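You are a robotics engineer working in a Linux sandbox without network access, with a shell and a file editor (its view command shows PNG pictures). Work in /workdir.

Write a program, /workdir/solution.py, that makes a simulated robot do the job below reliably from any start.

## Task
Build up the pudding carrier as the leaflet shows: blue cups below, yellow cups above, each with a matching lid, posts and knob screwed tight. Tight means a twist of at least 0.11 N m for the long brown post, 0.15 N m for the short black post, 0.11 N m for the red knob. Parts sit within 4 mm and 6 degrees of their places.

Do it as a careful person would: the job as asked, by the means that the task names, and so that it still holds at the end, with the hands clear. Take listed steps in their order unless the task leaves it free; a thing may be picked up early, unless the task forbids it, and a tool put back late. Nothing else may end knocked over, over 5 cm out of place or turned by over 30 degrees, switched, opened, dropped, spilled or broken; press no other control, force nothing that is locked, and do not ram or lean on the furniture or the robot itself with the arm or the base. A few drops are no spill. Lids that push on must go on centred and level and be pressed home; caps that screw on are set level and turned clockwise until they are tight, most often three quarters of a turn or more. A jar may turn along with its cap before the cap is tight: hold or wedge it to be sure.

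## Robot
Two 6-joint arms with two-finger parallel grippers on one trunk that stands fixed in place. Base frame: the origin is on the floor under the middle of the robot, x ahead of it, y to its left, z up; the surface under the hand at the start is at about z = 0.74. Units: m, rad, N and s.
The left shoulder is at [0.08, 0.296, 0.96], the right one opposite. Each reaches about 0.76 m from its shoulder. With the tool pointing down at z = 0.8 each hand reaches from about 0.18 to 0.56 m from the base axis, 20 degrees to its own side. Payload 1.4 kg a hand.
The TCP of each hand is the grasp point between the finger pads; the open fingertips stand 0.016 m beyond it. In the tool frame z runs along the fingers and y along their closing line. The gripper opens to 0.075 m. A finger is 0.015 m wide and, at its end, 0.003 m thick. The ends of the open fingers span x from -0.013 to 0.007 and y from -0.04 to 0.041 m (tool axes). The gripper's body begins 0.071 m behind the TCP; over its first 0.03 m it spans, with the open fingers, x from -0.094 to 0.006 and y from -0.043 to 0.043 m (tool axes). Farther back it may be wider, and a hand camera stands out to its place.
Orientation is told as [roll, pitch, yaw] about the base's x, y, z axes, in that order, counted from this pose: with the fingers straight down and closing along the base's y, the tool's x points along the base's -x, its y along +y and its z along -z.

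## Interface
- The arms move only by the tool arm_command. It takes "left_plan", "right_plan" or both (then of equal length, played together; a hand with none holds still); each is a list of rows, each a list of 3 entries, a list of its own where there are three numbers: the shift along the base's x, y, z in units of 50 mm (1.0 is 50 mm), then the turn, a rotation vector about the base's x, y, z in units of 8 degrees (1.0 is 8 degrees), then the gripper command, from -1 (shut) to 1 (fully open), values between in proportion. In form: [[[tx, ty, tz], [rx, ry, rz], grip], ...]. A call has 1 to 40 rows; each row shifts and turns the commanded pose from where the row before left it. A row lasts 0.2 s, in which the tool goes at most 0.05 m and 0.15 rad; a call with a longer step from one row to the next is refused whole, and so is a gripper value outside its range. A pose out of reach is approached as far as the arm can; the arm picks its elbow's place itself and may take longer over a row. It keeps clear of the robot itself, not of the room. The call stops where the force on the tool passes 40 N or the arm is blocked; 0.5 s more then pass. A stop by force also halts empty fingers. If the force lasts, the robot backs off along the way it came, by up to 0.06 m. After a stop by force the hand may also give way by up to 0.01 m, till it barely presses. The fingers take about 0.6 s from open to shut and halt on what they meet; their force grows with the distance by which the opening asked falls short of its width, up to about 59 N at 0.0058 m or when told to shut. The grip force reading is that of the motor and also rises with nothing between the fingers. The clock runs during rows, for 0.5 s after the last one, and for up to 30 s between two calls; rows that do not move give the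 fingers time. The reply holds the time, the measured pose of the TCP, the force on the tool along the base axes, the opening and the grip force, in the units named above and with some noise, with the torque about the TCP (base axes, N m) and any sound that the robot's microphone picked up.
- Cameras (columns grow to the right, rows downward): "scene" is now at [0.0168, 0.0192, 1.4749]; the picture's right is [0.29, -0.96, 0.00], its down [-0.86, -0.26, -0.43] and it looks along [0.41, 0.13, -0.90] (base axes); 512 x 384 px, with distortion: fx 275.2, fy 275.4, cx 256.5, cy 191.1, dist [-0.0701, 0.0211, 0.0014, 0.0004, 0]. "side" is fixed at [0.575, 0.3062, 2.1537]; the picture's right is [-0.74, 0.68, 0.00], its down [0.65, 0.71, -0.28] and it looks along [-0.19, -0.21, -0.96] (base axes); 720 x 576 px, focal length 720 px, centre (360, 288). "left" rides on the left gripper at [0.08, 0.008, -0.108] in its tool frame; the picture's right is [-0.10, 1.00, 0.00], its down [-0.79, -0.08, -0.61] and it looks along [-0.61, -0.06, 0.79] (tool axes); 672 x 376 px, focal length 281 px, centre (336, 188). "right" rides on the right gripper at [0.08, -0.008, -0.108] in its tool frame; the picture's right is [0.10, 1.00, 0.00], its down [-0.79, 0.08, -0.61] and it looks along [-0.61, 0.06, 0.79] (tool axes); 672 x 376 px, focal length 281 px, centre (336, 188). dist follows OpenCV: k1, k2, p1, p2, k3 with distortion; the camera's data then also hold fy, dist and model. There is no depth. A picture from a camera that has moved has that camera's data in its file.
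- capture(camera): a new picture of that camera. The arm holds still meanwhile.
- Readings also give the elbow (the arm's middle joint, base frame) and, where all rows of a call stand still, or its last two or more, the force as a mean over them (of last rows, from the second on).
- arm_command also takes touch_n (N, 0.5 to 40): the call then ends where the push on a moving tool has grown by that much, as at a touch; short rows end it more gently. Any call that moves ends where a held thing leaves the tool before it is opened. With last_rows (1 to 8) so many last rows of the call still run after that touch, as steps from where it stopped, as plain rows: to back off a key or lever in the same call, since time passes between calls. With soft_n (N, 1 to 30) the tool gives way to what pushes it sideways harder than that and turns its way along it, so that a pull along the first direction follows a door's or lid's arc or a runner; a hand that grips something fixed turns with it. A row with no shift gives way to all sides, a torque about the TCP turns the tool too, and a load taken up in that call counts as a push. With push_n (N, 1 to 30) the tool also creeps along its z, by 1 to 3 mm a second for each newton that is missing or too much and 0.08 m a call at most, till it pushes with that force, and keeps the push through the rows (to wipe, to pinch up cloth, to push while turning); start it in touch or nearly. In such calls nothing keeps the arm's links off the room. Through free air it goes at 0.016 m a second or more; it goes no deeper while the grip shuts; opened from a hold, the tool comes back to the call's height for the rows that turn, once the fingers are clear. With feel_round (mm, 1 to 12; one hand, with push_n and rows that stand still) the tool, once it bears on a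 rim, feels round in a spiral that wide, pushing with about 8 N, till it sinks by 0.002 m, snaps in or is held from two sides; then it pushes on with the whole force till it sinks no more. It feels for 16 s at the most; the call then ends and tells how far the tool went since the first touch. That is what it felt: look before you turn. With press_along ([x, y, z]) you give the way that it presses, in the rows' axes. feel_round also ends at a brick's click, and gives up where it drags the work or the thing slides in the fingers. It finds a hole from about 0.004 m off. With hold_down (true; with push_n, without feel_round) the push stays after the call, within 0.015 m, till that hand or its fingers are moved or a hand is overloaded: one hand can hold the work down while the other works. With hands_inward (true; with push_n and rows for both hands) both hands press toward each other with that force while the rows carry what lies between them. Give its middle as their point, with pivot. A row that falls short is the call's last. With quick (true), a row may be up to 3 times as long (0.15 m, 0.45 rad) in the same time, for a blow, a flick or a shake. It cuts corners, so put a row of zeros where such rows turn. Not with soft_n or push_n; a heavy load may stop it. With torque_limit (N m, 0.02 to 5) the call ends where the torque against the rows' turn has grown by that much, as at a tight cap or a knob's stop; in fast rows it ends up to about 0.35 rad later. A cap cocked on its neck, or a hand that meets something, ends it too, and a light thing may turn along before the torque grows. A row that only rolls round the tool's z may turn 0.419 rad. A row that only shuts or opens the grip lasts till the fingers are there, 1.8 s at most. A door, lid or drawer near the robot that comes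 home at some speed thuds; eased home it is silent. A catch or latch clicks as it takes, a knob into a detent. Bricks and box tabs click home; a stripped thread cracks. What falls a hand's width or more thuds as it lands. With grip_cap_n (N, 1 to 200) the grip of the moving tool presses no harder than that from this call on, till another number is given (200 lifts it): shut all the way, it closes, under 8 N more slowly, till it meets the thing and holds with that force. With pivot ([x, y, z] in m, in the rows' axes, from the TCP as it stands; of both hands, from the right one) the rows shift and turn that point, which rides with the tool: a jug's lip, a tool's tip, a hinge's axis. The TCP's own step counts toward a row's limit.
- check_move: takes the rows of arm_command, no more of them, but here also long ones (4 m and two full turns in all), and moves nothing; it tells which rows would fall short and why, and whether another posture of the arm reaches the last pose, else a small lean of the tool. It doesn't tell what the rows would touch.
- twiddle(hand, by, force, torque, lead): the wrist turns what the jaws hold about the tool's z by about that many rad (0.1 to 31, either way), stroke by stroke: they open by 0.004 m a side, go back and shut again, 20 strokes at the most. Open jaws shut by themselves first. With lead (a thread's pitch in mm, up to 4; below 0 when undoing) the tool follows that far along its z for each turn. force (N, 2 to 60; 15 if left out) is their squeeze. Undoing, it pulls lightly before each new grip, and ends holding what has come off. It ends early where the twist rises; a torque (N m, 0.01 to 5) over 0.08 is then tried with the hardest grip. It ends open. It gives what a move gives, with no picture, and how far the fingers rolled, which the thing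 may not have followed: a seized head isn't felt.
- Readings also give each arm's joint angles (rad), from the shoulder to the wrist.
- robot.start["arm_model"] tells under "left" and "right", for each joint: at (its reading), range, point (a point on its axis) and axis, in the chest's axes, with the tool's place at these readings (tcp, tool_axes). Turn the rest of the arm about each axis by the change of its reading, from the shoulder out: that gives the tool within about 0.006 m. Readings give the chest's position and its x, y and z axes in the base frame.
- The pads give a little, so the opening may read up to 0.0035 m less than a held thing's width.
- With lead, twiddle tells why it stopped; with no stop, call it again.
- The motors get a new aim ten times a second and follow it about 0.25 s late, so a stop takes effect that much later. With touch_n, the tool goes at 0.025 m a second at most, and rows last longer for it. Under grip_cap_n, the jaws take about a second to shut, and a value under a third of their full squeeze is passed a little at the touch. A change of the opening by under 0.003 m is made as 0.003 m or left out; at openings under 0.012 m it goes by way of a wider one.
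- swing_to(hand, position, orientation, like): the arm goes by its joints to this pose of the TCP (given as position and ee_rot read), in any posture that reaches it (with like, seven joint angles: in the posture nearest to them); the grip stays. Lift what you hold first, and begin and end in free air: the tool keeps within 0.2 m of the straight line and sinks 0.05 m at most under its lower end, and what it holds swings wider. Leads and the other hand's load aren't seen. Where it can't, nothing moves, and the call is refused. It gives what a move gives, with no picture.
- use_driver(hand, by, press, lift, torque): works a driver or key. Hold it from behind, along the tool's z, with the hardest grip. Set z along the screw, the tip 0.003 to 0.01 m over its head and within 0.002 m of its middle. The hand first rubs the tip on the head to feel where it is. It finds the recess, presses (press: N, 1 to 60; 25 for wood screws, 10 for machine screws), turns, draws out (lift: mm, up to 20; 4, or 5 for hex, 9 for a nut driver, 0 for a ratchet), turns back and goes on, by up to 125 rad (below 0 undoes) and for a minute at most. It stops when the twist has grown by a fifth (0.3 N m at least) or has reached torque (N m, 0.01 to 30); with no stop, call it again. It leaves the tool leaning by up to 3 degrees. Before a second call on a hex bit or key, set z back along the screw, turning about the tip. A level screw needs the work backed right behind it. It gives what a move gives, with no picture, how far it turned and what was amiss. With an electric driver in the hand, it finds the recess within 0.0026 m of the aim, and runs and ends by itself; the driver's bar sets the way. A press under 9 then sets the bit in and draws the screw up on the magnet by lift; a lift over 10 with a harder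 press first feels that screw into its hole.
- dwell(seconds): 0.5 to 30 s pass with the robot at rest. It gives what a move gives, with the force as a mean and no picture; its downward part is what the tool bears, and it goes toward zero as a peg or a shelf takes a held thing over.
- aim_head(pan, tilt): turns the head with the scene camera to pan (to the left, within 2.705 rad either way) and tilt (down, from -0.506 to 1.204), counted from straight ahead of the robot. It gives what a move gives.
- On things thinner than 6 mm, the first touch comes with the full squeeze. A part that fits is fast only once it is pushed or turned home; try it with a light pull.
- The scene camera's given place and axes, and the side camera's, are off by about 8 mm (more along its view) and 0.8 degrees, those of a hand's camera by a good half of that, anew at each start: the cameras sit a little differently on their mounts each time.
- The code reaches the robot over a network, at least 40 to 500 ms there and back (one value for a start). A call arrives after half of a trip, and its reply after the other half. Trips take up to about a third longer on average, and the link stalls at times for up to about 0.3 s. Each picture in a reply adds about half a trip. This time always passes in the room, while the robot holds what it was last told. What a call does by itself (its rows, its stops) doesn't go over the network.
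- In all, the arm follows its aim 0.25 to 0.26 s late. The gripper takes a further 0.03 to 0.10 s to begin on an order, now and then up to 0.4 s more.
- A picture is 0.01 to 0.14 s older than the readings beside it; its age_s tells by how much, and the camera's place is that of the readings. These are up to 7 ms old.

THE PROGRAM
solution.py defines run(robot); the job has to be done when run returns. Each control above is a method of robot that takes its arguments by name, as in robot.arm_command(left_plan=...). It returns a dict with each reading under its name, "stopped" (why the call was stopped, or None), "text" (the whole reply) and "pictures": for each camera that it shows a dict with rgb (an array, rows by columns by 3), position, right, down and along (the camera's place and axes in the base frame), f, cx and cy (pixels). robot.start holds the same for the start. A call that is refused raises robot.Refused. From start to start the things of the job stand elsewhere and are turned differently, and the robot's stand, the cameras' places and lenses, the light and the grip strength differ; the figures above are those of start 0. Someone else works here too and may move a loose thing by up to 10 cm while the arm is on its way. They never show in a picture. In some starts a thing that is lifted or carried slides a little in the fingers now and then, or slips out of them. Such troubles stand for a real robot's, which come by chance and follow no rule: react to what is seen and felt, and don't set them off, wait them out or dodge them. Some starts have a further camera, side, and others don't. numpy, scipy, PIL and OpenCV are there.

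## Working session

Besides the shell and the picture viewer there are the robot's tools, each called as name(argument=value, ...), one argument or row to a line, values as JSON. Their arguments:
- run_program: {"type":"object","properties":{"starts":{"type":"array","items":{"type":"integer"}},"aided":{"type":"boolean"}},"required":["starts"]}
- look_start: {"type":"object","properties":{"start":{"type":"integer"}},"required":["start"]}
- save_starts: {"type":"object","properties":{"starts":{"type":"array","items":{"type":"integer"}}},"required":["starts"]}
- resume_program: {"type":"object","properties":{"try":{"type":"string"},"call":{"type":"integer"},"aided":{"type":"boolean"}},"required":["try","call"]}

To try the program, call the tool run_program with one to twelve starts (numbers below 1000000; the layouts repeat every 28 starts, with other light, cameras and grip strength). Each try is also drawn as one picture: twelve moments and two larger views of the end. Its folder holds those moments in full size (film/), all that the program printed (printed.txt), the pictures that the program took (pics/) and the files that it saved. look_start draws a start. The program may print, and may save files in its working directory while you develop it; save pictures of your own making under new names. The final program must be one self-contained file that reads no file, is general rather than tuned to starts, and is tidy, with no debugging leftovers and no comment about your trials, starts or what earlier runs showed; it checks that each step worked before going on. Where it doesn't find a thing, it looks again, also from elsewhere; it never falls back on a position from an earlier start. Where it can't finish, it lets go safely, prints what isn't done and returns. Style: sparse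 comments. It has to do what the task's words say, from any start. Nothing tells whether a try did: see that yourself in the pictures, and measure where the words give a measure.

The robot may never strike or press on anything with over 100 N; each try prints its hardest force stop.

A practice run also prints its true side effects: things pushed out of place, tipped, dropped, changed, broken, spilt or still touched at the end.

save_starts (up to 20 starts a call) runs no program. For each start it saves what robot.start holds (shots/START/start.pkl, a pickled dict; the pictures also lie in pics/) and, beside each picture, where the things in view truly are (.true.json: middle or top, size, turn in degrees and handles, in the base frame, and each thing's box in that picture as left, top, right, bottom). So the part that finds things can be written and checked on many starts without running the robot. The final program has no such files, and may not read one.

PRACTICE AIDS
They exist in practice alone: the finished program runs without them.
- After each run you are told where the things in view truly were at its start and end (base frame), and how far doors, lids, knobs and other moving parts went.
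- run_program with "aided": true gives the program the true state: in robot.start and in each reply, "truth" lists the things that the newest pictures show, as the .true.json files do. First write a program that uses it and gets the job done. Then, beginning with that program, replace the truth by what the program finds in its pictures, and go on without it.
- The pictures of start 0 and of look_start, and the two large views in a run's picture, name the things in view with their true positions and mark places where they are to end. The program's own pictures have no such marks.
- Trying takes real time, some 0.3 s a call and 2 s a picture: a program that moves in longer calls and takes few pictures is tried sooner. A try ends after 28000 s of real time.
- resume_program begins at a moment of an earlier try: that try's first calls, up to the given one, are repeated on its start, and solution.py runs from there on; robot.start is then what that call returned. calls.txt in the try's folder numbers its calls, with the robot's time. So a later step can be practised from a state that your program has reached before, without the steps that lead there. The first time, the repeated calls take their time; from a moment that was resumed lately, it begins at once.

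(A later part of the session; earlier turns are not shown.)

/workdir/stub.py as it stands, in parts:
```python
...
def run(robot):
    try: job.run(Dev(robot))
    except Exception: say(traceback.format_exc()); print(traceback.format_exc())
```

```bash
cd /workdir && cat src/move.py | sed -n 1,260p; cat stub.py
```

```text
from world import *

MAX_OPENING = 0.075
DEADBAND = np.array([3.6, 13.4, 6.9, 5.7, 5.4, 5.3]) / 1000
SCATTER = np.array([2, 4, 5, 4, 3, 3]) / 1000
STIFFNESS = np.array([80, 80, 80, 10, 10, 10])
JOINT_SETS = [np.flatnonzero(chosen) for chosen in itertools.product((0, 1), repeat=6) if any(chosen)]
BRISK, LOADED, GENTLE, SLOW = (0.04, 0.135), (0.022, 0.11), (0.014, 0.06), (0.005, 0.03)


class Setback(Exception):
    """A step went wrong; the job looks again and goes on from what it sees. weight: how much patience that costs."""

    def __init__(self, reason, weight=1):
        super().__init__(reason)
        self.weight = weight


class Drive:
    """Moves one arm. aim is where its motors pull to; friction holds each joint within DEADBAND of that.
    load is the upward force that the tool is to give, to bear a weight or, below 0, to press."""

    def __init__(self, robot, world, hand):
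        self.robot, self.world, self.hand, self.arm = robot, world, hand, world.arms[hand]
        self.aim, self.doubt, self.grip = read_joints(robot.start, hand), spread_of(0.003, 0.008), 1.0
        self.load = 0.0
        self.note(robot.start)

    def note(self, reply):
        self.reply, q = reply, read_joints(reply, self.hand)
        self.world.move_arm(self.hand, q, self.aim - q, reply[self.hand + "_grip_width"])

    def strain(self, q):
        return jacobian(self.hand, q)[..., 2, :] * self.load / STIFFNESS

    def send(self, aims, rests=0, touching=False, expect=(), **options):
        """Plays a list of aims as rows; gives why it stopped, if it did, and one of the words in expect tells of it."""
        aims = [self.aim, *(within_limits(aim, 0.012) for aim in aims)]
        aims = np.array(aims + aims[-1:] * rests)
        T, rows = fk(self.hand, aims), []
        for step in np.round([offset(A, B) for A, B in zip(T, T[1:])], 7):
            parts = int(max(np.linalg.norm(step[:3]) / 0.049, np.linalg.norm(step[3:]) / 0.147)) + 1
            rows += [[(step[:3] / 0.05 / parts).tolist(), (step[3:] / DEGREE / 8 / parts).tolist(), self.grip]] * parts
        for start in range(0, len(rows), 40):
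            reply = self.robot.arm_command(**{self.hand + "_plan": rows[start:start + 40]}, **options)
            stopped = reply["stopped"] or next((key for key in reply if "out of reach" in key), None)
            if stopped:
                break
        q, free = read_joints(reply, self.hand), True
        if stopped:
            self.aim, self.doubt = q, spread_of(0.003, 0.012)
        else:
            travel = np.abs(offset(T[0], T[-1]))
            self.aim = aims[-1]
            self.doubt = self.doubt + spread_of(0.0003 + 0.004 * travel[:3].max(), 0.0007 + 0.002 * travel[3:].max())
            if not touching and bend_of(q) > 0.2:
                free = self.correct_aim(q, np.sign(self.aim - aims[max(len(aims) - rests - 4, 0)]))
        self.note(reply)
        other = self.world.arms[other_than(self.hand)]
        self.world.move_arm(other.hand, read_joints(reply, other.hand), other.lag, other.width)
        if stopped and not any(word in stopped for word in expect):
            raise Setback(f"the {self.hand} arm stopped: {stopped}")
        if not free:
            raise Setback(f"the {self.hand} arm has run into something")
        return stopped

    def correct_aim(self, q, way):
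        """The commanded pose is never told, but a joint that has moved trails it by its friction; tells whether the arm is free."""
        moved = (q - self.arm.q) * way > 0.004
        miss, A = q + moved * way * DEADBAND + self.strain(q) - self.aim, np.linalg.inv(jacobian(self.hand, (q + self.aim) / 2))
        S = A @ self.doubt @ A.T + np.diag(np.where(moved, SCATTER, 2 * DEADBAND) ** 2)
        if miss @ np.linalg.solve(S, miss) > 60:
            self.robot.note("aim", miss=miss, moved=moved, step=0 * miss, nis=miss @ np.linalg.solve(S, miss))  #dev
            self.doubt = self.doubt + spread_of(0.004, 0.012)
            return False
        gain = self.doubt @ A.T @ np.linalg.inv(S)
        step, T = gain @ miss, fk(self.hand, self.aim)
        aim, room = ik(self.hand, pose(exp_rot(step[3:]) @ T[:3, :3], T[:3, 3] + step[:3]))
        if room > 0:
            self.aim, self.doubt = aim, self.doubt - gain @ A @ self.doubt
        self.robot.note("aim", miss=miss, moved=moved, step=step, nis=miss @ np.linalg.solve(S, miss))  #dev
        return True

    def aims(self, path, speed, lead):
        """Aims that take the joints along a path with an easy start and end, ahead of it by their friction."""
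        T = fk(self.hand, path)
        steps = np.maximum(np.linalg.norm(np.diff(T[:, :3, 3], axis=0), axis=1) / speed[0],
                           np.linalg.norm(log_rot(T[1:, :3, :3] @ T[:-1, :3, :3].swapaxes(1, 2)), axis=1) / speed[1])
        done = np.r_[0, np.cumsum(steps + 1e-9)]
        count = int(done[-1] + 1.5) + (done[-1] > 3)
        pace = np.minimum(1, np.minimum(np.arange(1, count + 1) / 2, np.arange(count, 0, -1) / 2.5))
        at = np.r_[0, np.cumsum(pace)] / pace.sum() * done[-1]
        qs, out = np.stack([np.interp(at, done, path[:, j]) for j in range(6)], 1), []
        for a, b, strain in zip(qs, qs[1:], self.strain(qs[1:])):
            lead = np.clip(lead + (b - a) / 0.002 * DEADBAND, -DEADBAND, DEADBAND)
            out.append(b + lead + strain)
        return out

    def follow(self, *paths, speed=BRISK, **options):
        aims = [self.aim]
        for path in paths:
            aims += self.aims(path, speed, np.clip(aims[-1] - path[0] - self.strain(path[0]), -DEADBAND, DEADBAND))
        return self.send(aims[1:], **options)

    def straight(self, T):
        """Readings along the tool's straight line to T, or None where the arm can't follow it."""
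        q, room = self.arm.joints(line(self.arm.tool, T, 12))
        return q if room[1:].min() >= min(room[0], 0.005) else None

    def go(self, T, speed=GENTLE, **options):
        path = self.straight(T)
        if path is None:
            raise Setback(f"the {self.hand} arm can't reach that far")
        return self.follow(path, speed=speed, **options)

    def home_in(self, T, point=(0, 0, 0), within=(0.0015, 0.0015, 0.0015), tries=4):
        """Nudges the arm till a point of the tool is where it would be with the tool at T."""
        last, scale = np.zeros(6), np.r_[within, 0.025, 0.025, 0.025]
        for attempt in range(tries + 1):
            here = apply(self.arm.tool, point)
            left = np.r_[apply(T, point) - here, offset(self.arm.tool, T)[3:]]
            self.left = left[:3]  #dev
            if attempt == tries or np.linalg.norm((left / scale).reshape(2, 3), axis=1).max() < 1:
                return
            if np.linalg.norm(left[:3]) > 0.008 or np.linalg.norm(left[3:]) > 0.05:
                self.go(T)
                continue
            J, before = (np.c_[np.cross(self.arm.axes, here - self.arm.points), self.arm.axes] / scale).T, self.arm.q
            step = self.surest_step(J, left / scale)
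            way = np.sign(step)
            aim = np.where(way == 0, self.aim, before + step + way * DEADBAND * 0.9 + self.strain(before))
            stuck = (way == last) & (way != 0)
            harder = way * np.maximum(way * aim, way * self.aim + np.maximum(np.abs(step), 0.002) * 0.8)
            self.send([np.where(stuck, harder, aim)], expect=["reach"])
            self.robot.note("nudge", step=step, got=self.arm.q - before, lead=self.aim - self.arm.q, stuck=stuck, left=left[:3], q=before, within=within, after=apply(T, point) - apply(self.arm.tool, point))  #dev
            last = way * (way * (self.arm.q - before) < 0.4 * np.abs(step))

    @staticmethod
    def surest_step(J, error):
        """Joints stick and slip, so each one that is moved adds scatter: the step uses as few as pay."""
        best, least = None, np.inf
        for joints in JOINT_SETS:
            A, step = J[:, joints], np.zeros(6)
            step[joints] = np.linalg.solve(A.T @ A + np.eye(len(joints)) / 0.04 ** 2, A.T @ error)
            cost = ((J @ step - error) ** 2).sum() + 0.5 * ((A * SCATTER[joints]) ** 2).sum() + (step ** 2).sum() / 0.04 ** 2
            if cost < least:
                best, least = step, cost
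        return best

    def press(self, force):
        """Leans straight down on what the hand holds; 0 ends that."""
        self.load = -force
        self.send([self.arm.q + self.strain(self.arm.q)], 1, touching=True, expect=[""])

    @property
    def opening(self):
        return (self.grip + 1) / 2 * MAX_OPENING

    def set_grip(self, grip, rests, **options):
        self.grip, self.doubt = grip, self.doubt + spread_of([0, 0, 0.001], 0)
        self.send([], rests, touching=True, **options)

    def open(self, width):
        if self.load:
            self.press(0)
        self.set_grip(float(np.clip(2 * width / MAX_OPENING - 1, -1, 1)), 1, expect=[""])

    def close(self, force):
        self.set_grip(-1.0, 2, grip_cap_n=force)
        return self.arm.width
import sys; sys.path.insert(0,'/workdir/src')
import job
from dev import *
def run(robot):
    try: job.run(Dev(robot))
    except Exception: say(traceback.format_exc()); print(traceback.format_exc())
```

```bash
cd /workdir && cmp solution.py sol_035.py && cmp solution.py runs/035_start132/solution.py && echo same; grep -n "#" solution.py | head -40; grep -n -i -E "trial|earlier run|start [0-9]|debug|todo|pickle|/workdir|\.true|dev\b" solution.py; sed -n 1,22p solution.py; grep -n "print(" solution.py
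cp stub.py solution.py
```

```text
same
19:# --- Poses and the arms' kinematics ---
204:# --- Shapes and lenses ---
419:# --- The parts of the carrier ---
479:# --- The robot's own shape ---
481:# A finger in the tool frame (mm): z, the pad's back edge in x, the finger's thickness.
561:# --- Fitting models to pictures ---
745:# --- What is where ---
754:# How a joint's true angle differs from its reading (mrad, mean and spread): an offset, sag per N m,
755:# backlash by the last direction, wind-up per 10 mrad of lag, and a part that drifts as the arm moves.
1332:# --- Moving an arm ---
1500:# --- Planning grips and ways ---
1504:# Where the middle of the held band lies on the pad (tool x, z), and what such a shallow grip costs.
1908:# --- Looking round ---
1910:# A hand's first views: the point looked at (from the base, ahead and to the hand's side), the distance and the heading.
2047:# --- Taking and placing ---
2230:# --- Screwing ---
2372:# --- The job ---
"""Builds up the pudding carrier.

Models of the parts are fitted to the cameras' pictures, and one filter keeps track of the parts and of where the arms
truly are. Each part is brought to its place, by new grips if need be, and checked there; posts and knob are turned in
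strokes till they stand their torque. After any setback the job looks again and goes on from what it sees.
"""
import contextlib
import itertools

import cv2
import numpy as np
from scipy.linalg import null_space
from scipy.sparse.csgraph import dijkstra
from scipy.spatial import ConvexHull
from scipy.spatial.distance import cdist
from scipy.spatial.transform import Rotation


# --- Poses and the arms' kinematics ---

SIDE = {"left": 1.0, "right": -1.0}
UP = np.array([0.0, 0.0, 1.0])
2671:                print("Setback:", setback)
2683:        print("Not done: " + "; ".join(undone) if undone else "The pudding carrier is built.")
```

run_program(
  starts=[144,145,146,147,148,149,150,151,152,153],
  aided=true,
)

```text
start 144: the program ran to its end; ended at 1530 s after 850 calls; force stops 0; side effects: none; picture: runs/036_start144/film.png
truly, at the start (base frame, m): upper tier middle [0.519, -0.285, 0.764], turned -90.0 degrees; blue pudding cup middle [0.603, 0.152, 0.775], turned -120.0 degrees; blue cup lid middle [0.479, 0.342, 0.762], turned 174.0 degrees; blue pudding cup middle [0.437, 0.195, 0.775], turned -166.0 degrees; blue cup lid middle [0.287, 0.135, 0.762], turned 6.0 degrees; blue pudding cup middle [0.311, -0.178, 0.775], turned -169.0 degrees; blue cup lid middle [0.289, -0.257, 0.763], turned 81.0 degrees; yellow pudding cup middle [0.56, 0.244, 0.775], turned -166.0 degrees; yellow cup lid middle [0.325, 0.005, 0.767], turned -121.0 degrees; yellow pudding cup middle [0.582, 0.374, 0.767], turned 6.0 degrees; yellow cup lid middle [0.359, 0.274, 0.767], turned -90.0 degrees; yellow pudding cup middle [0.449, 0.106, 0.775], turned -125.0 degrees; yellow cup lid middle [0.3, -0.348, 0.767], turned 94.0 degrees; long brown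 post middle [0.645, -0.062, 0.757], turned 169.0 degrees; short black post middle [0.281, 0.189, 0.758], turned -130.0 degrees; red knob middle [0.339, -0.11, 0.767], turned -90.0 degrees
truly, at the end (base frame, m): upper tier middle [0.48, -0.05, 0.849], turned -89.0 degrees; blue pudding cup middle [0.427, -0.051, 0.788], turned -151.0 degrees; blue cup lid middle [0.507, -0.003, 0.816], turned 47.0 degrees; blue pudding cup middle [0.508, -0.095, 0.788], turned -152.0 degrees; blue cup lid middle [0.508, -0.094, 0.816], turned -118.0 degrees; blue pudding cup middle [0.508, -0.003, 0.788], turned 150.0 degrees; blue cup lid middle [0.428, -0.052, 0.816], turned 170.0 degrees; yellow pudding cup middle [0.508, -0.096, 0.863], turned 107.0 degrees; yellow cup lid middle [0.505, -0.002, 0.891], turned -46.0 degrees; yellow pudding cup middle [0.427, -0.052, 0.863], turned -151.0 degrees; yellow cup lid middle [0.427, -0.053, 0.891], turned -60.0 degrees; yellow pudding cup middle [0.505, -0.003, 0.863], turned -95.0 degrees; yellow cup lid middle [0.508, -0.096, 0.891], turned -142.0 degrees; long brown post middle [0.48, -0.05, 0.819], turned 26.0 degrees; short black post middle [0.48, -0.05, 0.897], turned 39.0 degrees; red knob middle [0.48, -0.05, 0.936], turned -173.0 degrees
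The pudding carrier is built.

start 145: the program ran to its end; ended at 1649 s after 956 calls; force stops 0; side effects: none; picture: runs/036_start145/film.png
truly, at the start (base frame, m): upper tier middle [0.569, -0.235, 0.764], turned -90.0 degrees; blue pudding cup middle [0.636, 0.144, 0.775], turned -86.0 degrees; blue cup lid middle [0.511, 0.371, 0.767], turned 144.0 degrees; blue pudding cup middle [0.507, 0.252, 0.775], turned -120.0 degrees; blue cup lid middle [0.409, 0.15, 0.767], turned -90.0 degrees; blue pudding cup middle [0.409, -0.15, 0.775], turned -90.0 degrees; blue cup lid middle [0.362, -0.256, 0.767], turned 3.0 degrees; yellow pudding cup middle [0.589, 0.235, 0.775], turned -99.0 degrees; yellow cup lid middle [0.362, 0.241, 0.767], turned -56.0 degrees; yellow pudding cup middle [0.657, 0.341, 0.775], turned -21.0 degrees; yellow cup lid middle [0.353, 0.332, 0.767], turned 62.0 degrees; yellow pudding cup middle [0.509, 0.15, 0.775], turned -90.0 degrees; yellow cup lid middle [0.466, -0.379, 0.767], turned 120.0 degrees; long brown post middle [0.32, 0.058, 0.753], turned 174.0 degrees; short black post middle [0.694, 0.077, 0.758], turned 56.0 degrees; red knob middle [0.379, -0.078, 0.767], turned 90.0 degrees
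truly, at the end (base frame, m): upper tier middle [0.527, 0.001, 0.849], turned -88.0 degrees; blue pudding cup middle [0.474, 0.0, 0.788], turned -101.0 degrees; blue cup lid middle [0.475, 0.0, 0.816], turned -175.0 degrees; blue pudding cup middle [0.556, -0.045, 0.788], turned -45.0 degrees; blue cup lid middle [0.553, 0.048, 0.816], turned -10.0 degrees; blue pudding cup middle [0.554, 0.049, 0.788], turned -160.0 degrees; blue cup lid middle [0.556, -0.044, 0.816], turned -57.0 degrees; yellow pudding cup middle [0.554, 0.047, 0.863], turned -77.0 degrees; yellow cup lid middle [0.475, -0.003, 0.891], turned 11.0 degrees; yellow pudding cup middle [0.475, -0.002, 0.863], turned -69.0 degrees; yellow cup lid middle [0.554, 0.047, 0.891], turned 65.0 degrees; yellow pudding cup middle [0.557, -0.045, 0.863], turned -108.0 degrees; yellow cup lid middle [0.558, -0.045, 0.891], turned 72.0 degrees; long brown post middle [0.528, 0.0, 0.819], turned 97.0 degrees; short black post middle [0.528, 0.0, 0.897], turned -61.0 degrees; red knob middle [0.528, 0.0, 0.936], turned 46.0 degrees
The pudding carrier is built.

start 146: the program ran to its end; ended at 1846 s after 929 calls; force stops 0; side effects: none; picture: runs/036_start146/film.png
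truly, at the start (base frame, m): upper tier middle [0.519, -0.185, 0.764], turned -90.0 degrees; blue pudding cup middle [0.347, 0.245, 0.775], turned 7.0 degrees; blue cup lid middle [0.474, 0.394, 0.767], turned 158.0 degrees; blue pudding cup middle [0.585, 0.332, 0.775], turned 155.0 degrees; blue cup lid middle [0.499, 0.278, 0.767], turned -95.0 degrees; blue pudding cup middle [0.328, -0.159, 0.775], turned -178.0 degrees; blue cup lid middle [0.372, -0.289, 0.767], turned 47.0 degrees; yellow pudding cup middle [0.659, 0.111, 0.767], turned 104.0 degrees; yellow cup lid middle [0.376, 0.324, 0.767], turned -14.0 degrees; yellow pudding cup middle [0.568, 0.426, 0.775], turned 114.0 degrees; yellow cup lid middle [0.351, 0.425, 0.767], turned 6.0 degrees; yellow pudding cup middle [0.459, 0.2, 0.775], turned -90.0 degrees; yellow cup lid middle [0.469, -0.325, 0.767], turned 162.0 degrees; long brown post middle [0.272, 0.179, 0.757], turned 132.0 degrees; short black post middle [0.598, -0.038, 0.766], turned -118.0 degrees; red knob middle [0.356, 0.121, 0.767], turned -82.0 degrees
truly, at the end (base frame, m): upper tier middle [0.479, 0.05, 0.849], turned -91.0 degrees; blue pudding cup middle [0.507, 0.096, 0.788], turned 76.0 degrees; blue cup lid middle [0.507, 0.004, 0.816], turned -177.0 degrees; blue pudding cup middle [0.423, 0.051, 0.788], turned 124.0 degrees; blue cup lid middle [0.508, 0.095, 0.816], turned -30.0 degrees; blue pudding cup middle [0.507, 0.003, 0.788], turned 171.0 degrees; blue cup lid middle [0.422, 0.052, 0.816], turned -177.0 degrees; yellow pudding cup middle [0.504, 0.004, 0.863], turned -163.0 degrees; yellow cup lid middle [0.504, 0.004, 0.891], turned -65.0 degrees; yellow pudding cup middle [0.426, 0.05, 0.863], turned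 32.0 degrees; yellow cup lid middle [0.425, 0.049, 0.891], turned 44.0 degrees; yellow pudding cup middle [0.507, 0.095, 0.863], turned -7.0 degrees; yellow cup lid middle [0.507, 0.095, 0.891], turned -91.0 degrees; long brown post middle [0.479, 0.05, 0.819], turned -49.0 degrees; short black post middle [0.479, 0.05, 0.897], turned 105.0 degrees; red knob middle [0.479, 0.05, 0.936], turned -52.0 degrees
The pudding carrier is built.

start 147: the program ran to its end; ended at 1745 s after 873 calls; force stops 0; side effects: none; picture: runs/036_start147/film.png
truly, at the start (base frame, m): upper tier middle [0.525, -0.219, 0.764], turned 96.0 degrees; blue pudding cup middle [0.553, 0.184, 0.775], turned -2.0 degrees; blue cup lid middle [0.464, 0.414, 0.767], turned -127.0 degrees; blue pudding cup middle [0.461, 0.33, 0.775], turned -95.0 degrees; blue cup lid middle [0.307, 0.206, 0.767], turned 127.0 degrees; blue pudding cup middle [0.314, -0.075, 0.775], turned -136.0 degrees; blue cup lid middle [0.305, -0.184, 0.767], turned -144.0 degrees; yellow pudding cup middle [0.592, 0.285, 0.775], turned -114.0 degrees; yellow cup lid middle [0.335, 0.294, 0.767], turned 117.0 degrees; yellow pudding cup middle [0.586, 0.375, 0.775], turned -81.0 degrees; yellow cup lid middle [0.303, 0.383, 0.767], turned 10.0 degrees; yellow pudding cup middle [0.419, 0.219, 0.775], turned 91.0 degrees; yellow cup lid middle [0.354, -0.318, 0.767], turned -7.0 degrees; long brown post middle [0.332, 0.087, 0.767], turned 31.0 degrees; short black post middle [0.34, 0.005, 0.766], turned 95.0 degrees; red knob middle [0.604, 0.061, 0.767], turned -54.0 degrees
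truly, at the end (base frame, m): upper tier middle [0.478, 0.051, 0.849], turned 150.0 degrees; blue pudding cup middle [0.424, 0.051, 0.788], turned 138.0 degrees; blue cup lid middle [0.506, 0.003, 0.816], turned -110.0 degrees; blue pudding cup middle [0.506, 0.004, 0.788], turned -69.0 degrees; blue cup lid middle [0.505, 0.097, 0.816], turned 88.0 degrees; blue pudding cup middle [0.505, 0.097, 0.788], turned -75.0 degrees; blue cup lid middle [0.425, 0.051, 0.816], turned 167.0 degrees; yellow pudding cup middle [0.505, 0.096, 0.863], turned -143.0 degrees; yellow cup lid middle [0.506, 0.096, 0.891], turned 123.0 degrees; yellow pudding cup middle [0.425, 0.05, 0.863], turned -154.0 degrees; yellow cup lid middle [0.424, 0.049, 0.891], turned 51.0 degrees; yellow pudding cup middle [0.506, 0.006, 0.863], turned 3.0 degrees; yellow cup lid middle [0.506, 0.007, 0.891], turned 114.0 degrees; long brown post middle [0.478, 0.05, 0.819], turned -113.0 degrees; short black post middle [0.478, 0.05, 0.897], turned -122.0 degrees; red knob middle [0.478, 0.05, 0.936], turned -38.0 degrees
The pudding carrier is built.

start 148: the program ran to its end; ended at 1721 s after 892 calls; force stops 0; side effects: none; picture: runs/036_start148/film.png
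truly, at the start (base frame, m): upper tier middle [0.519, -0.391, 0.764], turned 19.0 degrees; blue pudding cup middle [0.559, 0.05, 0.775], turned -90.0 degrees; blue cup lid middle [0.455, 0.21, 0.767], turned 75.0 degrees; blue pudding cup middle [0.475, 0.123, 0.775], turned -10.0 degrees; blue cup lid middle [0.337, 0.05, 0.767], turned -61.0 degrees; blue pudding cup middle [0.359, -0.25, 0.775], turned -90.0 degrees; blue cup lid middle [0.334, -0.325, 0.767], turned 70.0 degrees; yellow pudding cup middle [0.559, 0.137, 0.775], turned -90.0 degrees; yellow cup lid middle [0.338, 0.148, 0.767], turned -114.0 degrees; yellow pudding cup middle [0.564, 0.26, 0.775], turned -173.0 degrees; yellow cup lid middle [0.334, 0.244, 0.767], turned 12.0 degrees; yellow pudding cup middle [0.417, 0.047, 0.775], turned -6.0 degrees; yellow cup lid middle [0.287, -0.439, 0.762], turned -93.0 degrees; long brown post middle [0.613, -0.009, 0.767], turned -81.0 degrees; short black post middle [0.338, -0.134, 0.766], turned -166.0 degrees; red knob middle [0.304, -0.186, 0.767], turned -179.0 degrees
truly, at the end (base frame, m): upper tier middle [0.479, -0.1, 0.849], turned 31.0 degrees; blue pudding cup middle [0.425, -0.1, 0.788], turned -43.0 degrees; blue cup lid middle [0.424, -0.1, 0.816], turned -49.0 degrees; blue pudding cup middle [0.506, -0.053, 0.788], turned 4.0 degrees; blue cup lid middle [0.506, -0.146, 0.816], turned -125.0 degrees; blue pudding cup middle [0.507, -0.146, 0.788], turned -129.0 degrees; blue cup lid middle [0.507, -0.053, 0.816], turned 132.0 degrees; yellow pudding cup middle [0.426, -0.102, 0.863], turned -123.0 degrees; yellow cup lid middle [0.507, -0.055, 0.891], turned -127.0 degrees; yellow pudding cup middle [0.506, -0.054, 0.863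], turned 104.0 degrees; yellow cup lid middle [0.505, -0.147, 0.891], turned -26.0 degrees; yellow pudding cup middle [0.504, -0.146, 0.863], turned -68.0 degrees; yellow cup lid middle [0.427, -0.103, 0.891], turned -173.0 degrees; long brown post middle [0.479, -0.1, 0.819], turned -180.0 degrees; short black post middle [0.479, -0.1, 0.897], turned 131.0 degrees; red knob middle [0.479, -0.1, 0.936], turned 161.0 degrees
The pudding carrier is built.

start 149: the program ran to its end; ended at 1800 s after 893 calls; force stops 0; side effects: none; picture: runs/036_start149/film.png
truly, at the start (base frame, m): upper tier middle [0.525, -0.409, 0.764], turned 119.0 degrees; blue pudding cup middle [0.566, 0.136, 0.775], turned 136.0 degrees; blue cup lid middle [0.435, 0.243, 0.767], turned 176.0 degrees; blue pudding cup middle [0.459, 0.137, 0.775], turned -90.0 degrees; blue cup lid middle [0.317, -0.022, 0.767], turned 1.0 degrees; blue pudding cup middle [0.442, -0.237, 0.775], turned 156.0 degrees; blue cup lid middle [0.346, -0.335, 0.767], turned -79.0 degrees; yellow pudding cup middle [0.527, 0.253, 0.775], turned 90.0 degrees; yellow cup lid middle [0.316, 0.126, 0.767], turned 41.0 degrees; yellow pudding cup middle [0.636, 0.233, 0.769], turned -126.0 degrees; yellow cup lid middle [0.287, 0.273, 0.762], turned -13.0 degrees; yellow pudding cup middle [0.466, 0.06, 0.775], turned 103.0 degrees; yellow cup lid middle [0.312, -0.438, 0.767], turned 176.0 degrees; long brown post middle [0.332, -0.088, 0.767], turned 153.0 degrees; short black post middle [0.362, -0.154, 0.766], turned 36.0 degrees; red knob middle [0.303, -0.162, 0.767], turned 163.0 degrees
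truly, at the end (base frame, m): upper tier middle [0.48, -0.1, 0.849], turned 152.0 degrees; blue pudding cup middle [0.426, -0.102, 0.788], turned 66.0 degrees; blue cup lid middle [0.427, -0.102, 0.816], turned -144.0 degrees; blue pudding cup middle [0.507, -0.145, 0.788], turned -50.0 degrees; blue cup lid middle [0.506, -0.146, 0.816], turned -49.0 degrees; blue pudding cup middle [0.506, -0.053, 0.788], turned 107.0 degrees; blue cup lid middle [0.507, -0.053, 0.816], turned -131.0 degrees; yellow pudding cup middle [0.508, -0.145, 0.863], turned 117.0 degrees; yellow cup lid middle [0.506, -0.053, 0.891], turned -67.0 degrees; yellow pudding cup middle [0.428, -0.101, 0.863], turned -174.0 degrees; yellow cup lid middle [0.429, -0.102, 0.891], turned -123.0 degrees; yellow pudding cup middle [0.505, -0.054, 0.863], turned 130.0 degrees; yellow cup lid middle [0.508, -0.145, 0.891], turned -62.0 degrees; long brown post middle [0.48, -0.1, 0.819], turned 162.0 degrees; short black post middle [0.48, -0.1, 0.897], turned 142.0 degrees; red knob middle [0.48, -0.1, 0.936], turned -113.0 degrees
Setback: the yellow cup can't be set down as it is held
The pudding carrier is built.

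start 150: the program ran to its end; ended at 1660 s after 885 calls; force stops 0; side effects: none; picture: runs/036_start150/film.png
truly, at the start (base frame, m): upper tier middle [0.421, -0.29, 0.764], turned -179.0 degrees; blue pudding cup middle [0.492, 0.151, 0.775], turned 103.0 degrees; blue cup lid middle [0.413, 0.353, 0.767], turned -93.0 degrees; blue pudding cup middle [0.316, 0.339, 0.775], turned -40.0 degrees; blue cup lid middle [0.363, 0.228, 0.767], turned -98.0 degrees; blue pudding cup middle [0.284, -0.14, 0.775], turned 50.0 degrees; blue cup lid middle [0.259, -0.237, 0.767], turned -90.0 degrees; yellow pudding cup middle [0.254, 0.137, 0.775], turned -106.0 degrees; yellow cup lid middle [0.204, 0.023, 0.767], turned -139.0 degrees; yellow pudding cup middle [0.507, 0.368, 0.775], turned -116.0 degrees; yellow cup lid middle [0.188, 0.332, 0.762], turned 83.0 degrees; yellow pudding cup middle [0.359, 0.15, 0.775], turned -90.0 degrees; yellow cup lid middle [0.242, -0.365, 0.767], turned 173.0 degrees; long brown post middle [0.401, -0.127, 0.767], turned 22.0 degrees; short black post middle [0.214, -0.052, 0.766], turned 151.0 degrees; red knob middle [0.177, -0.152, 0.756], turned 113.0 degrees
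truly, at the end (base frame, m): upper tier middle [0.379, 0.002, 0.849], turned 150.0 degrees; blue pudding cup middle [0.325, 0.001, 0.788], turned -33.0 degrees; blue cup lid middle [0.407, -0.047, 0.816], turned -52.0 degrees; blue pudding cup middle [0.407, -0.046, 0.788], turned 6.0 degrees; blue cup lid middle [0.406, 0.047, 0.816], turned -137.0 degrees; blue pudding cup middle [0.406, 0.048, 0.788], turned 37.0 degrees; blue cup lid middle [0.325, 0.001, 0.816], turned -29.0 degrees; yellow pudding cup middle [0.327, 0.001, 0.863], turned 174.0 degrees; yellow cup lid middle [0.408, 0.046, 0.891], turned -80.0 degrees; yellow pudding cup middle [0.407, 0.047, 0.863], turned 139.0 degrees; yellow cup lid middle [0.327, 0.001, 0.891], turned -100.0 degrees; yellow pudding cup middle [0.405, -0.044, 0.863], turned -59.0 degrees; yellow cup lid middle [0.404, -0.043, 0.891], turned 120.0 degrees; long brown post middle [0.379, 0.001, 0.819], turned -173.0 degrees; short black post middle [0.379, 0.001, 0.897], turned 67.0 degrees; red knob middle [0.379, 0.001, 0.936], turned -30.0 degrees
Setback: the left arm stopped: left hand out of reach, approached as far as the arm can
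Setback: the right arm stopped: stopped in row 8 (right hand): the held thing left the tool; the commanded pose is now the measured one
The pudding carrier is built.

start 151: the program ran to its end; ended at 1566 s after 904 calls; force stops 0; side effects: none; picture: runs/036_start151/film.png
truly, at the start (base frame, m): upper tier middle [0.495, -0.325, 0.764], turned 80.0 degrees; blue pudding cup middle [0.534, 0.154, 0.775], turned -153.0 degrees; blue cup lid middle [0.406, 0.344, 0.767], turned 156.0 degrees; blue pudding cup middle [0.392, 0.236, 0.775], turned 127.0 degrees; blue cup lid middle [0.309, 0.15, 0.767], turned -90.0 degrees; blue pudding cup middle [0.281, -0.246, 0.775], turned -50.0 degrees; blue cup lid middle [0.54, -0.158, 0.767], turned -29.0 degrees; yellow pudding cup middle [0.52, 0.247, 0.775], turned -106.0 degrees; yellow cup lid middle [0.237, 0.273, 0.762], turned -163.0 degrees; yellow pudding cup middle [0.511, 0.374, 0.775], turned 40.0 degrees; yellow cup lid middle [0.265, 0.389, 0.763], turned 142.0 degrees; yellow pudding cup middle [0.388, 0.136, 0.775], turned 168.0 degrees; yellow cup lid middle [0.325, -0.375, 0.767], turned -54.0 degrees; long brown post middle [0.214, 0.105, 0.753], turned 180.0 degrees; short black post middle [0.319, 0.209, 0.766], turned -65.0 degrees; red knob middle [0.291, -0.073, 0.767], turned -28.0 degrees
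truly, at the end (base frame, m): upper tier middle [0.429, 0.001, 0.849], turned 32.0 degrees; blue pudding cup middle [0.377, -0.001, 0.788], turned -177.0 degrees; blue cup lid middle [0.458, -0.046, 0.816], turned -169.0 degrees; blue pudding cup middle [0.459, -0.046, 0.788], turned 60.0 degrees; blue cup lid middle [0.456, 0.046, 0.816], turned -58.0 degrees; blue pudding cup middle [0.457, 0.046, 0.788], turned 72.0 degrees; blue cup lid middle [0.376, -0.001, 0.816], turned 133.0 degrees; yellow pudding cup middle [0.376, -0.002, 0.863], turned 171.0 degrees; yellow cup lid middle [0.377, -0.003, 0.891], turned 75.0 degrees; yellow pudding cup middle [0.456, -0.046, 0.863], turned 22.0 degrees; yellow cup lid middle [0.454, 0.045, 0.891], turned 14.0 degrees; yellow pudding cup middle [0.454, 0.047, 0.863], turned 131.0 degrees; yellow cup lid middle [0.457, -0.045, 0.891], turned 44.0 degrees; long brown post middle [0.43, 0.001, 0.819], turned 52.0 degrees; short black post middle [0.43, 0.001, 0.897], turned 89.0 degrees; red knob middle [0.43, 0.001, 0.936], turned -110.0 degrees
Setback: the right arm stopped: stopped in row 6 (right hand): the held thing left the tool; the commanded pose is now the measured one
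The pudding carrier is built.

start 152: the program ran to its end; ended at 1573 s after 798 calls; force stops 0; side effects: none; picture: runs/036_start152/film.png
truly, at the start (base frame, m): upper tier middle [0.449, -0.395, 0.764], turned 90.0 degrees; blue pudding cup middle [0.505, -0.255, 0.775], turned -164.0 degrees; blue cup lid middle [0.433, 0.239, 0.767], turned -121.0 degrees; blue pudding cup middle [0.409, 0.137, 0.775], turned -90.0 degrees; blue cup lid middle [0.257, -0.023, 0.767], turned 13.0 degrees; blue pudding cup middle [0.269, -0.251, 0.775], turned -164.0 degrees; blue cup lid middle [0.309, -0.337, 0.767], turned -90.0 degrees; yellow pudding cup middle [0.527, 0.164, 0.775], turned 39.0 degrees; yellow cup lid middle [0.289, 0.143, 0.767], turned -79.0 degrees; yellow pudding cup middle [0.539, 0.273, 0.775], turned -104.0 degrees; yellow cup lid middle [0.305, 0.279, 0.767], turned 148.0 degrees; yellow pudding cup middle [0.409, 0.05, 0.775], turned -90.0 degrees; yellow cup lid middle [0.309, -0.424, 0.767], turned -90.0 degrees; long brown post middle [0.563, -0.098, 0.766], turned -123.0 degrees; short black post middle [0.257, -0.431, 0.766], turned 13.0 degrees; red knob middle [0.298, -0.095, 0.767], turned 45.0 degrees
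truly, at the end (base frame, m): upper tier middle [0.428, -0.1, 0.849], turned 33.0 degrees; blue pudding cup middle [0.455, -0.146, 0.788], turned -178.0 degrees; blue cup lid middle [0.375, -0.101, 0.816], turned -71.0 degrees; blue pudding cup middle [0.454, -0.054, 0.788], turned -100.0 degrees; blue cup lid middle [0.455, -0.146, 0.816], turned 34.0 degrees; blue pudding cup middle [0.374, -0.1, 0.788], turned -60.0 degrees; blue cup lid middle [0.454, -0.053, 0.816], turned -20.0 degrees; yellow pudding cup middle [0.456, -0.147, 0.863], turned 65.0 degrees; yellow cup lid middle [0.457, -0.146, 0.891], turned -43.0 degrees; yellow pudding cup middle [0.452, -0.051, 0.863], turned -108.0 degrees; yellow cup lid middle [0.452, -0.052, 0.891], turned 164.0 degrees; yellow pudding cup middle [0.376, -0.102, 0.863], turned 152.0 degrees; yellow cup lid middle [0.377, -0.102, 0.891], turned -58.0 degrees; long brown post middle [0.428, -0.1, 0.819], turned -125.0 degrees; short black post middle [0.428, -0.1, 0.897], turned -138.0 degrees; red knob middle [0.428, -0.1, 0.936], turned 72.0 degrees
The pudding carrier is built.

start 153: the program ran to its end; ended at 1963 s after 939 calls; force stops 0; side effects: none; picture: runs/036_start153/film.png
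truly, at the start (base frame, m): upper tier middle [0.575, -0.352, 0.764], turned -167.0 degrees; blue pudding cup middle [0.609, 0.1, 0.775], turned -90.0 degrees; blue cup lid middle [0.505, 0.283, 0.767], turned -60.0 degrees; blue pudding cup middle [0.529, 0.203, 0.775], turned -91.0 degrees; blue cup lid middle [0.36, -0.039, 0.767], turned 103.0 degrees; blue pudding cup middle [0.42, -0.182, 0.775], turned 1.0 degrees; blue cup lid middle [0.393, -0.258, 0.767], turned 13.0 degrees; yellow pudding cup middle [0.646, 0.187, 0.775], turned 34.0 degrees; yellow cup lid middle [0.359, 0.22, 0.767], turned -164.0 degrees; yellow pudding cup middle [0.632, 0.318, 0.775], turned 160.0 degrees; yellow cup lid middle [0.393, 0.31, 0.767], turned 161.0 degrees; yellow pudding cup middle [0.509, 0.1, 0.775], turned -90.0 degrees; yellow cup lid middle [0.355, -0.387, 0.767], turned -70.0 degrees; long brown post middle [0.668, 0.067, 0.767], turned 22.0 degrees; short black post middle [0.615, -0.213, 0.766], turned 38.0 degrees; red knob middle [0.495, -0.201, 0.767], turned -86.0 degrees
truly, at the end (base frame, m): upper tier middle [0.528, -0.05, 0.849], turned 150.0 degrees; blue pudding cup middle [0.475, -0.052, 0.788], turned -104.0 degrees; blue cup lid middle [0.475, -0.053, 0.816], turned -9.0 degrees; blue pudding cup middle [0.555, -0.004, 0.788], turned 174.0 degrees; blue cup lid middle [0.557, -0.096, 0.816], turned 168.0 degrees; blue pudding cup middle [0.557, -0.097, 0.788], turned 131.0 degrees; blue cup lid middle [0.556, -0.004, 0.816], turned 133.0 degrees; yellow pudding cup middle [0.474, -0.049, 0.863], turned -21.0 degrees; yellow cup lid middle [0.474, -0.05, 0.891], turned -114.0 degrees; yellow pudding cup middle [0.555, -0.005, 0.863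], turned 160.0 degrees; yellow cup lid middle [0.555, -0.006, 0.891], turned 97.0 degrees; yellow pudding cup middle [0.556, -0.096, 0.863], turned -114.0 degrees; yellow cup lid middle [0.557, -0.096, 0.891], turned 58.0 degrees; long brown post middle [0.528, -0.05, 0.819], turned 82.0 degrees; short black post middle [0.528, -0.05, 0.897], turned 81.0 degrees; red knob middle [0.528, -0.05, 0.936], turned -110.0 degrees
The pudding carrier is built.
```

```bash
cd /workdir && cp sol_035.py solution.py && cmp solution.py runs/035_start132/solution.py && echo restored; for s in 144 145 146 147 148 149 150 151 152 153; do echo "== $s"; awk '/stroke/{l=$0} /checkpoint/{if(l)print l; l=""}' runs/036_start$s/dev.txt | cut -c1-130; grep -c "steer" runs/036_start$s/dev.txt; done; sed -n '/^class Twist/,$p' src/screw.py | head -150
```

```text
restored
== 144
224|396   stroke 0.25   0.3 1445 trip Tz -0.02 F 56 [26, -90, -132, -90] z 11.9 base [-1.  -0.2] -0.7
666|1128   stroke 0.20   2.9 1460 trip Tz -0.01 F 56 [26, -89, 42, -90] z 103.9 base [-0.7 -1. ] -0.7 tier 0.6
842|1513   stroke 0.17   0.3 2164 trip Tz 0.01 F 32 [26, -89, 39, -173] z 168.3 base [-1.6 -0. ] -0.8 tier 0.6
0
== 145
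249|443   stroke 0.25   0.4 1449 trip Tz 0.03 F 56 [97, -90, 138, 90] z 12.7 base [ 0.7 -0.1] 0.4
727|1198   stroke 0.20   0.5 1476 trip Tz -0.03 F 56 [97, -88, -52, 90] z 104.8 base [-0.5 -0.4] 0.7 tier 2.1
949|1636   stroke 0.16   0.4 2208 trip Tz 0.03 F 33 [97, -88, -61, 46] z 168.8 base [ 0.8 -0.4] 1.2 tier 1.7
0
== 146
275|578   stroke 0.25   0.1 1438 trip Tz 0.03 F 60 [-49, -90, 0, -82] z 11.4 base [-0.5 -1.9] -0.6
739|1410   stroke 0.20   1.0 1451 trip Tz 0.02 F 60 [-49, -91, 112, -82] z 103.6 base [2.3 1.1] 0.4 tier -2.5
922|1831   stroke 0.17   1.0 2168 trip Tz -0.07 F 28 [-49, -91, 105, -52] z 167.8 base [2.3 0.3] -0.7 tier -1.3
0
== 147
244|522   stroke 0.25   0.8 1447 trip Tz 0.01 F 60 [-113, 95, -177, -70] z 11.7 base [-0.7  0.7] 1.2
678|1314   stroke 0.20  -0.0 1465 trip Tz -0.02 F 60 [-113, 150, -121, -70] z 103.6 base [-0.4  0.5] 1.1 tier 0.4
866|1730   stroke 0.17   1.2 2162 trip Tz -0.07 F 30 [-113, 150, -122, -38] z 167.7 base [ 0.1 -0.5] 1.0 tier 0.2
0
== 148
259|505   stroke 0.25   0.2 1445 trip Tz 0.00 F 60 [-179, 19, 138, -179] z 11.5 base [0.5 0.9] 1.2
704|1295   stroke 0.20   0.4 1466 trip Tz -0.10 F 60 [-180, 31, 133, -179] z 103.6 base [2.9 3.1] 0.9 tier 1.1
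884|1702   stroke 0.17  -0.0 2165 trip Tz -0.02 F 30 [-180, 31, 131, 161] z 167.4 base [2.9 4.3] 1.9 tier 0.4
0
== 149
223|462   stroke 0.25   0.1 1456 trip Tz -0.03 F 53 [162, 119, -5, 163] z 11.8 base [ 0.8 -1.2] 0.3
694|1351   stroke 0.20   0.3 1466 trip Tz -0.06 F 53 [162, 152, 143, 163] z 103.7 base [3.2 1.9] 0.0 tier 1.3
885|1780   stroke 0.17   1.9 2166 trip Tz -0.02 F 31 [162, 152, 142, -113] z 167.3 base [2.3 2.9] 0.5 tier 1.1
0
== 150
247|475   stroke 0.25   0.1 1443 trip Tz 0.01 F 50 [-173, -179, -4, 113] z 11.5 base [ 0.8 -1.8] 0.3
664|1200   stroke 0.20   0.7 1472 trip Tz -0.03 F 50 [-173, 150, 69, 113] z 103.5 base [-0.3  0.8] 0.4 tier 0.1
878|1647   stroke 0.17   0.6 2178 trip Tz 0.01 F 29 [-173, 150, 67, -30] z 166.7 base [0.7 1.2] 1.0 tier -0.6
0
== 151
226|400   stroke 0.25   0.4 1460 trip Tz 0.00 F 60 [52, 80, 8, -28] z 11.9 base [ 0.6 -0.3] 120.9
666|1120   stroke 0.20   2.2 1458 trip Tz -0.03 F 60 [52, 32, 93, -28] z 104.1 base [1.7 1.1] 121.5 tier 1.5
897|1553   stroke 0.17   0.6 2165 trip Tz 0.01 F 28 [52, 32, 89, -110] z 168.0 base [1.8 1.7] 121.1 tier 1.8
0
== 152
213|423   stroke 0.25   1.0 1451 trip Tz 0.01 F 61 [-125, 90, 13, 45] z 11.5 base [-0.  -1.2] -0.1
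620|1166   stroke 0.20   1.0 1463 trip Tz 0.00 F 60 [-125, 33, -135, 45] z 103.4 base [ 0.4 -1.1] 0.1 tier 1.9
790|1554   stroke 0.17   0.8 2167 trip Tz -0.08 F 28 [-125, 33, -138, 72] z 166.9 base [-0.3 -0.4] -0.1 tier 2.1
0
== 153
287|602   stroke 0.25   0.4 1443 trip Tz 0.02 F 52 [82, -167, 130, -86] z 12.4 base [-2.1  0.2] 0.7
743|1491   stroke 0.20   0.3 1465 trip Tz 0.00 F 52 [82, 150, 81, -86] z 104.4 base [-1.6  1.6] 0.6 tier -0.4
931|1942   stroke 0.17   1.7 2155 trip Tz 0.04 F 29 [82, 150, 81, -110] z 168.7 base [-1.4  1.8] 0.7 tier -0.0
0
class Twist:
    """The torque that a part needs and the one aimed at, the grip for it, and a push that keeps the base from turning.
    Each part gets less than the one under it, which would else turn on and take the tier along."""

    def __init__(self, needed, aimed, grip, push=0.0):
        self.needed, self.aimed, self.grip, self.push = needed, aimed, grip, push


class Fitter(Handler):
    """Slides parts over studs and screws them tight."""

    @property
    def base(self):
        return self.world.of("base")[0]

    def jostled(self, shift, turn, tip=0.005):
        """The base isn't fixed, and the tier tips on its stud: whatever touches the carrier may move them."""
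        self.world.loosen(self.base, [shift, shift, 0], [0, 0, turn])
        for tier in self.world.of("tier"):
            if tier.placed:
                self.world.loosen(tier, [0.0002, 0.0002, 0.0005], [tip, tip, turn])

    def slide_on(self, drive, thing, site, tip, rest, parent):
        """Lowers a held thing over a stud whose tip is that high over the pose site(), to the height rest, and lets go."""
        tool = self.hover(drive, thing, site, tip + 0.018, watched=True)
        for attempt in range(6):
            drive.go(tool(tip + 0.006))
            self.check_hold(drive, thing)
            drive.home_in(tool(tip + 0.004), thing.T[:3, 3], (0.0009, 0.0009, 0.0025), 6)
            say("  over", drive.left * 1000, np.sqrt(np.diag(self.world.spread(thing, parent))) * 1000, "turn", between(site(), thing.pose)[3:] / DEGREE)  #dev
            for height in sorted({max(tip - 0.012, rest - 0.004), rest - 0.004}, reverse=True):
                drive.go(tool(height), SLOW, touching=True)
                say("  slid", (thing.pose - site())[:3, 3] * 1000, "turn", between(site(), thing.pose)[3:] / DEGREE)  #dev
                if (thing.pose - site())[2, 3] > max(height, rest) + 0.005:
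                    break
            self.jostled(0.001, 0.005)
            self.world.loosen(thing, 0.001, [0.02, 0.02, 0.05 * bool(thing.kind.folds)])
            self.check_hold(drive, thing)
            turn = offset(drive.arm.tool, tool(0))[5] * bool(thing.kind.folds)
            say("  on stud", self.height_on_stud(thing, site(), parent) * 1000, (thing.pose - site())[:3, 3] * 1000, turn / DEGREE, np.sqrt(np.diag(self.world.spread(thing, parent))) * 1000)  #dev
            strict = attempt < 3
            if self.height_on_stud(thing, site(), parent) < rest + (0.0022 if strict else 0.0035) and abs(turn) < (2 if strict else 4) * DEGREE:
                self.let_go(drive, thing, parent)
                return
        raise Setback(f"the {thing.kind.name} doesn't go over its stud")

    def height_on_stud(self, thing, site, parent):
        """How high a thing is over its place, given that it is centred on it."""
        d, S = -(inv(thing.pose) @ site)[:3, 3], self.world.spread(thing, parent)
        return d[2] - S[2, :2] @ np.linalg.solve(S[:2, :2] + np.eye(2) * 0.0007 ** 2, d[:2])

    def screw(self, thing, site, twist):
        """Turns a thing down its stud to the pose site(), till it stands the twist without giving."""
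        strokes, torque = Strokes(self, thing), twist.aimed
        for attempt in range(12):
            if strokes.run_down(twist.push / 2) < 0.7 and attempt:
                torque = max(0.92 * torque, twist.needed + 0.03)
            if strokes.tighten(twist, torque):
                if strokes.turned > 12 or (thing.pose - site())[2, 3] < 0.002:
                    self.withdraw(strokes.drive)
                    return
                strokes.undo(twist.grip)
        raise Setback(f"the {thing.kind.name} doesn't come tight")


class Strokes:
    """One hand's strokes round an upright part on the carrier; angles count clockwise."""

    def __init__(self, fitter, thing):
        (low, high, self.width), self.fitter, self.thing = thing.kind.bands[0], fitter, thing
        way = fitter.planner.strokes(thing, (low + high) / 2, self.width)
        if not way:
            raise Setback(f"there is no room to turn the {thing.kind.name}")
        hand, first, self.span = way
        say("screw", thing.kind.name, hand, self.span / DEGREE, 180 - tilt_of(first) / DEGREE)  #dev
        self.first, self.drive, self.opening = shifted(first, -thing.pose[:3, 3]), fitter.drives[hand], self.width + 0.014
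        self.turned = 0.0
        fitter.park(other_than(hand))
        fitter.travel(hand, self.drive.arm.joints(backed(self.tools(0), SHORT_STAND_OFF))[0], self.opening)
        fitter.look(hand)
        self.drive.go(self.tools(0))

    def tools(self, angles):
        return shifted(swung(self.first, (0, 0, 0), -np.asarray(angles)), self.thing.pose[:3, 3])

    @property
    def angle(self):
        return self.span / 2 - log_rot(self.drive.arm.tool[:3, :3] @ self.tools(self.span / 2)[:3, :3].T)[2]

    def swing(self, end, speed, **options):
        return self.drive.follow(self.drive.arm.joints(self.tools(np.linspace(self.angle, end, 30)))[0], speed=speed, **options)

    def look(self):
        self.fitter.look(self.drive.hand, [t for t in self.fitter.world.things if t.in_carrier])

    def make(self, start, angle, speed, force, limit, push=0.0):
        """One stroke; gives how far it went and whether the torque passed the limit."""
        fitter, drive = self.fitter, self.drive
        if abs(self.angle - start) > 0.04:
            self.swing(start, BRISK)
        self.look()
        drive.home_in(self.tools(start), within=(0.0015, 0.0015, 0.002), tries=3)
        if abs(drive.close(force) - self.width) > 0.005:
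            raise Setback(f"the grip missed the {self.thing.kind.name}")
        if push:
            drive.press(push)
        stopped = self.swing(start + angle, speed, torque_limit=limit, touching=True, expect=[""])
        reached = self.angle - start
        reply = drive.reply  #dev
        self.turned += reached
        drive.open(self.opening)
        fitter.jostled(0.001, 0.012)
        fitter.world.loosen(self.thing, [0.0002, 0.0002, 0.0004], [0.003, 0.003, 0])
        self.look()
        fitter.robot.stroke(fitter, self, limit, reached, stopped, reply)  #dev
        return reached, bool(stopped) and "torque" in stopped

    def run_down(self, push):
        """Strokes with a grip so light that it slips before the base turns, till two in a row meet resistance; gives their sum."""
        before, snug = self.turned, False
        for _ in range(20):
            reached, resisted = self.make(0, self.span, TURNING, 0.5 / self.width, SNUG, push)
            if snug and resisted and reached < 0.5:
                break
            snug = resisted
        return self.turned - before

    def tighten(self, twist, torque):
        """Slow strokes with a firm grip, till two in a row reach the torque almost at once; tells whether all reached it."""
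        gains = []
        for aside in (0, -0.3, 0.3, 0, -0.3):
            reached, resisted = self.make(max(self.span / 2 - 0.2 + aside, 0), 0.4, TIGHTENING, twist.grip, torque, twist.push)
            gains.append(reached)
            if not resisted or len(gains) > 2 and max(gains[-2:]) < 3.5 * DEGREE:
                break
        return resisted

    def undo(self, force):
        """Turns a part that binds high on its thread back off it."""
        for _ in range(int(self.turned / self.span) + 2):
            self.make(self.span, -self.span, TURNING, force, 0.5)
```

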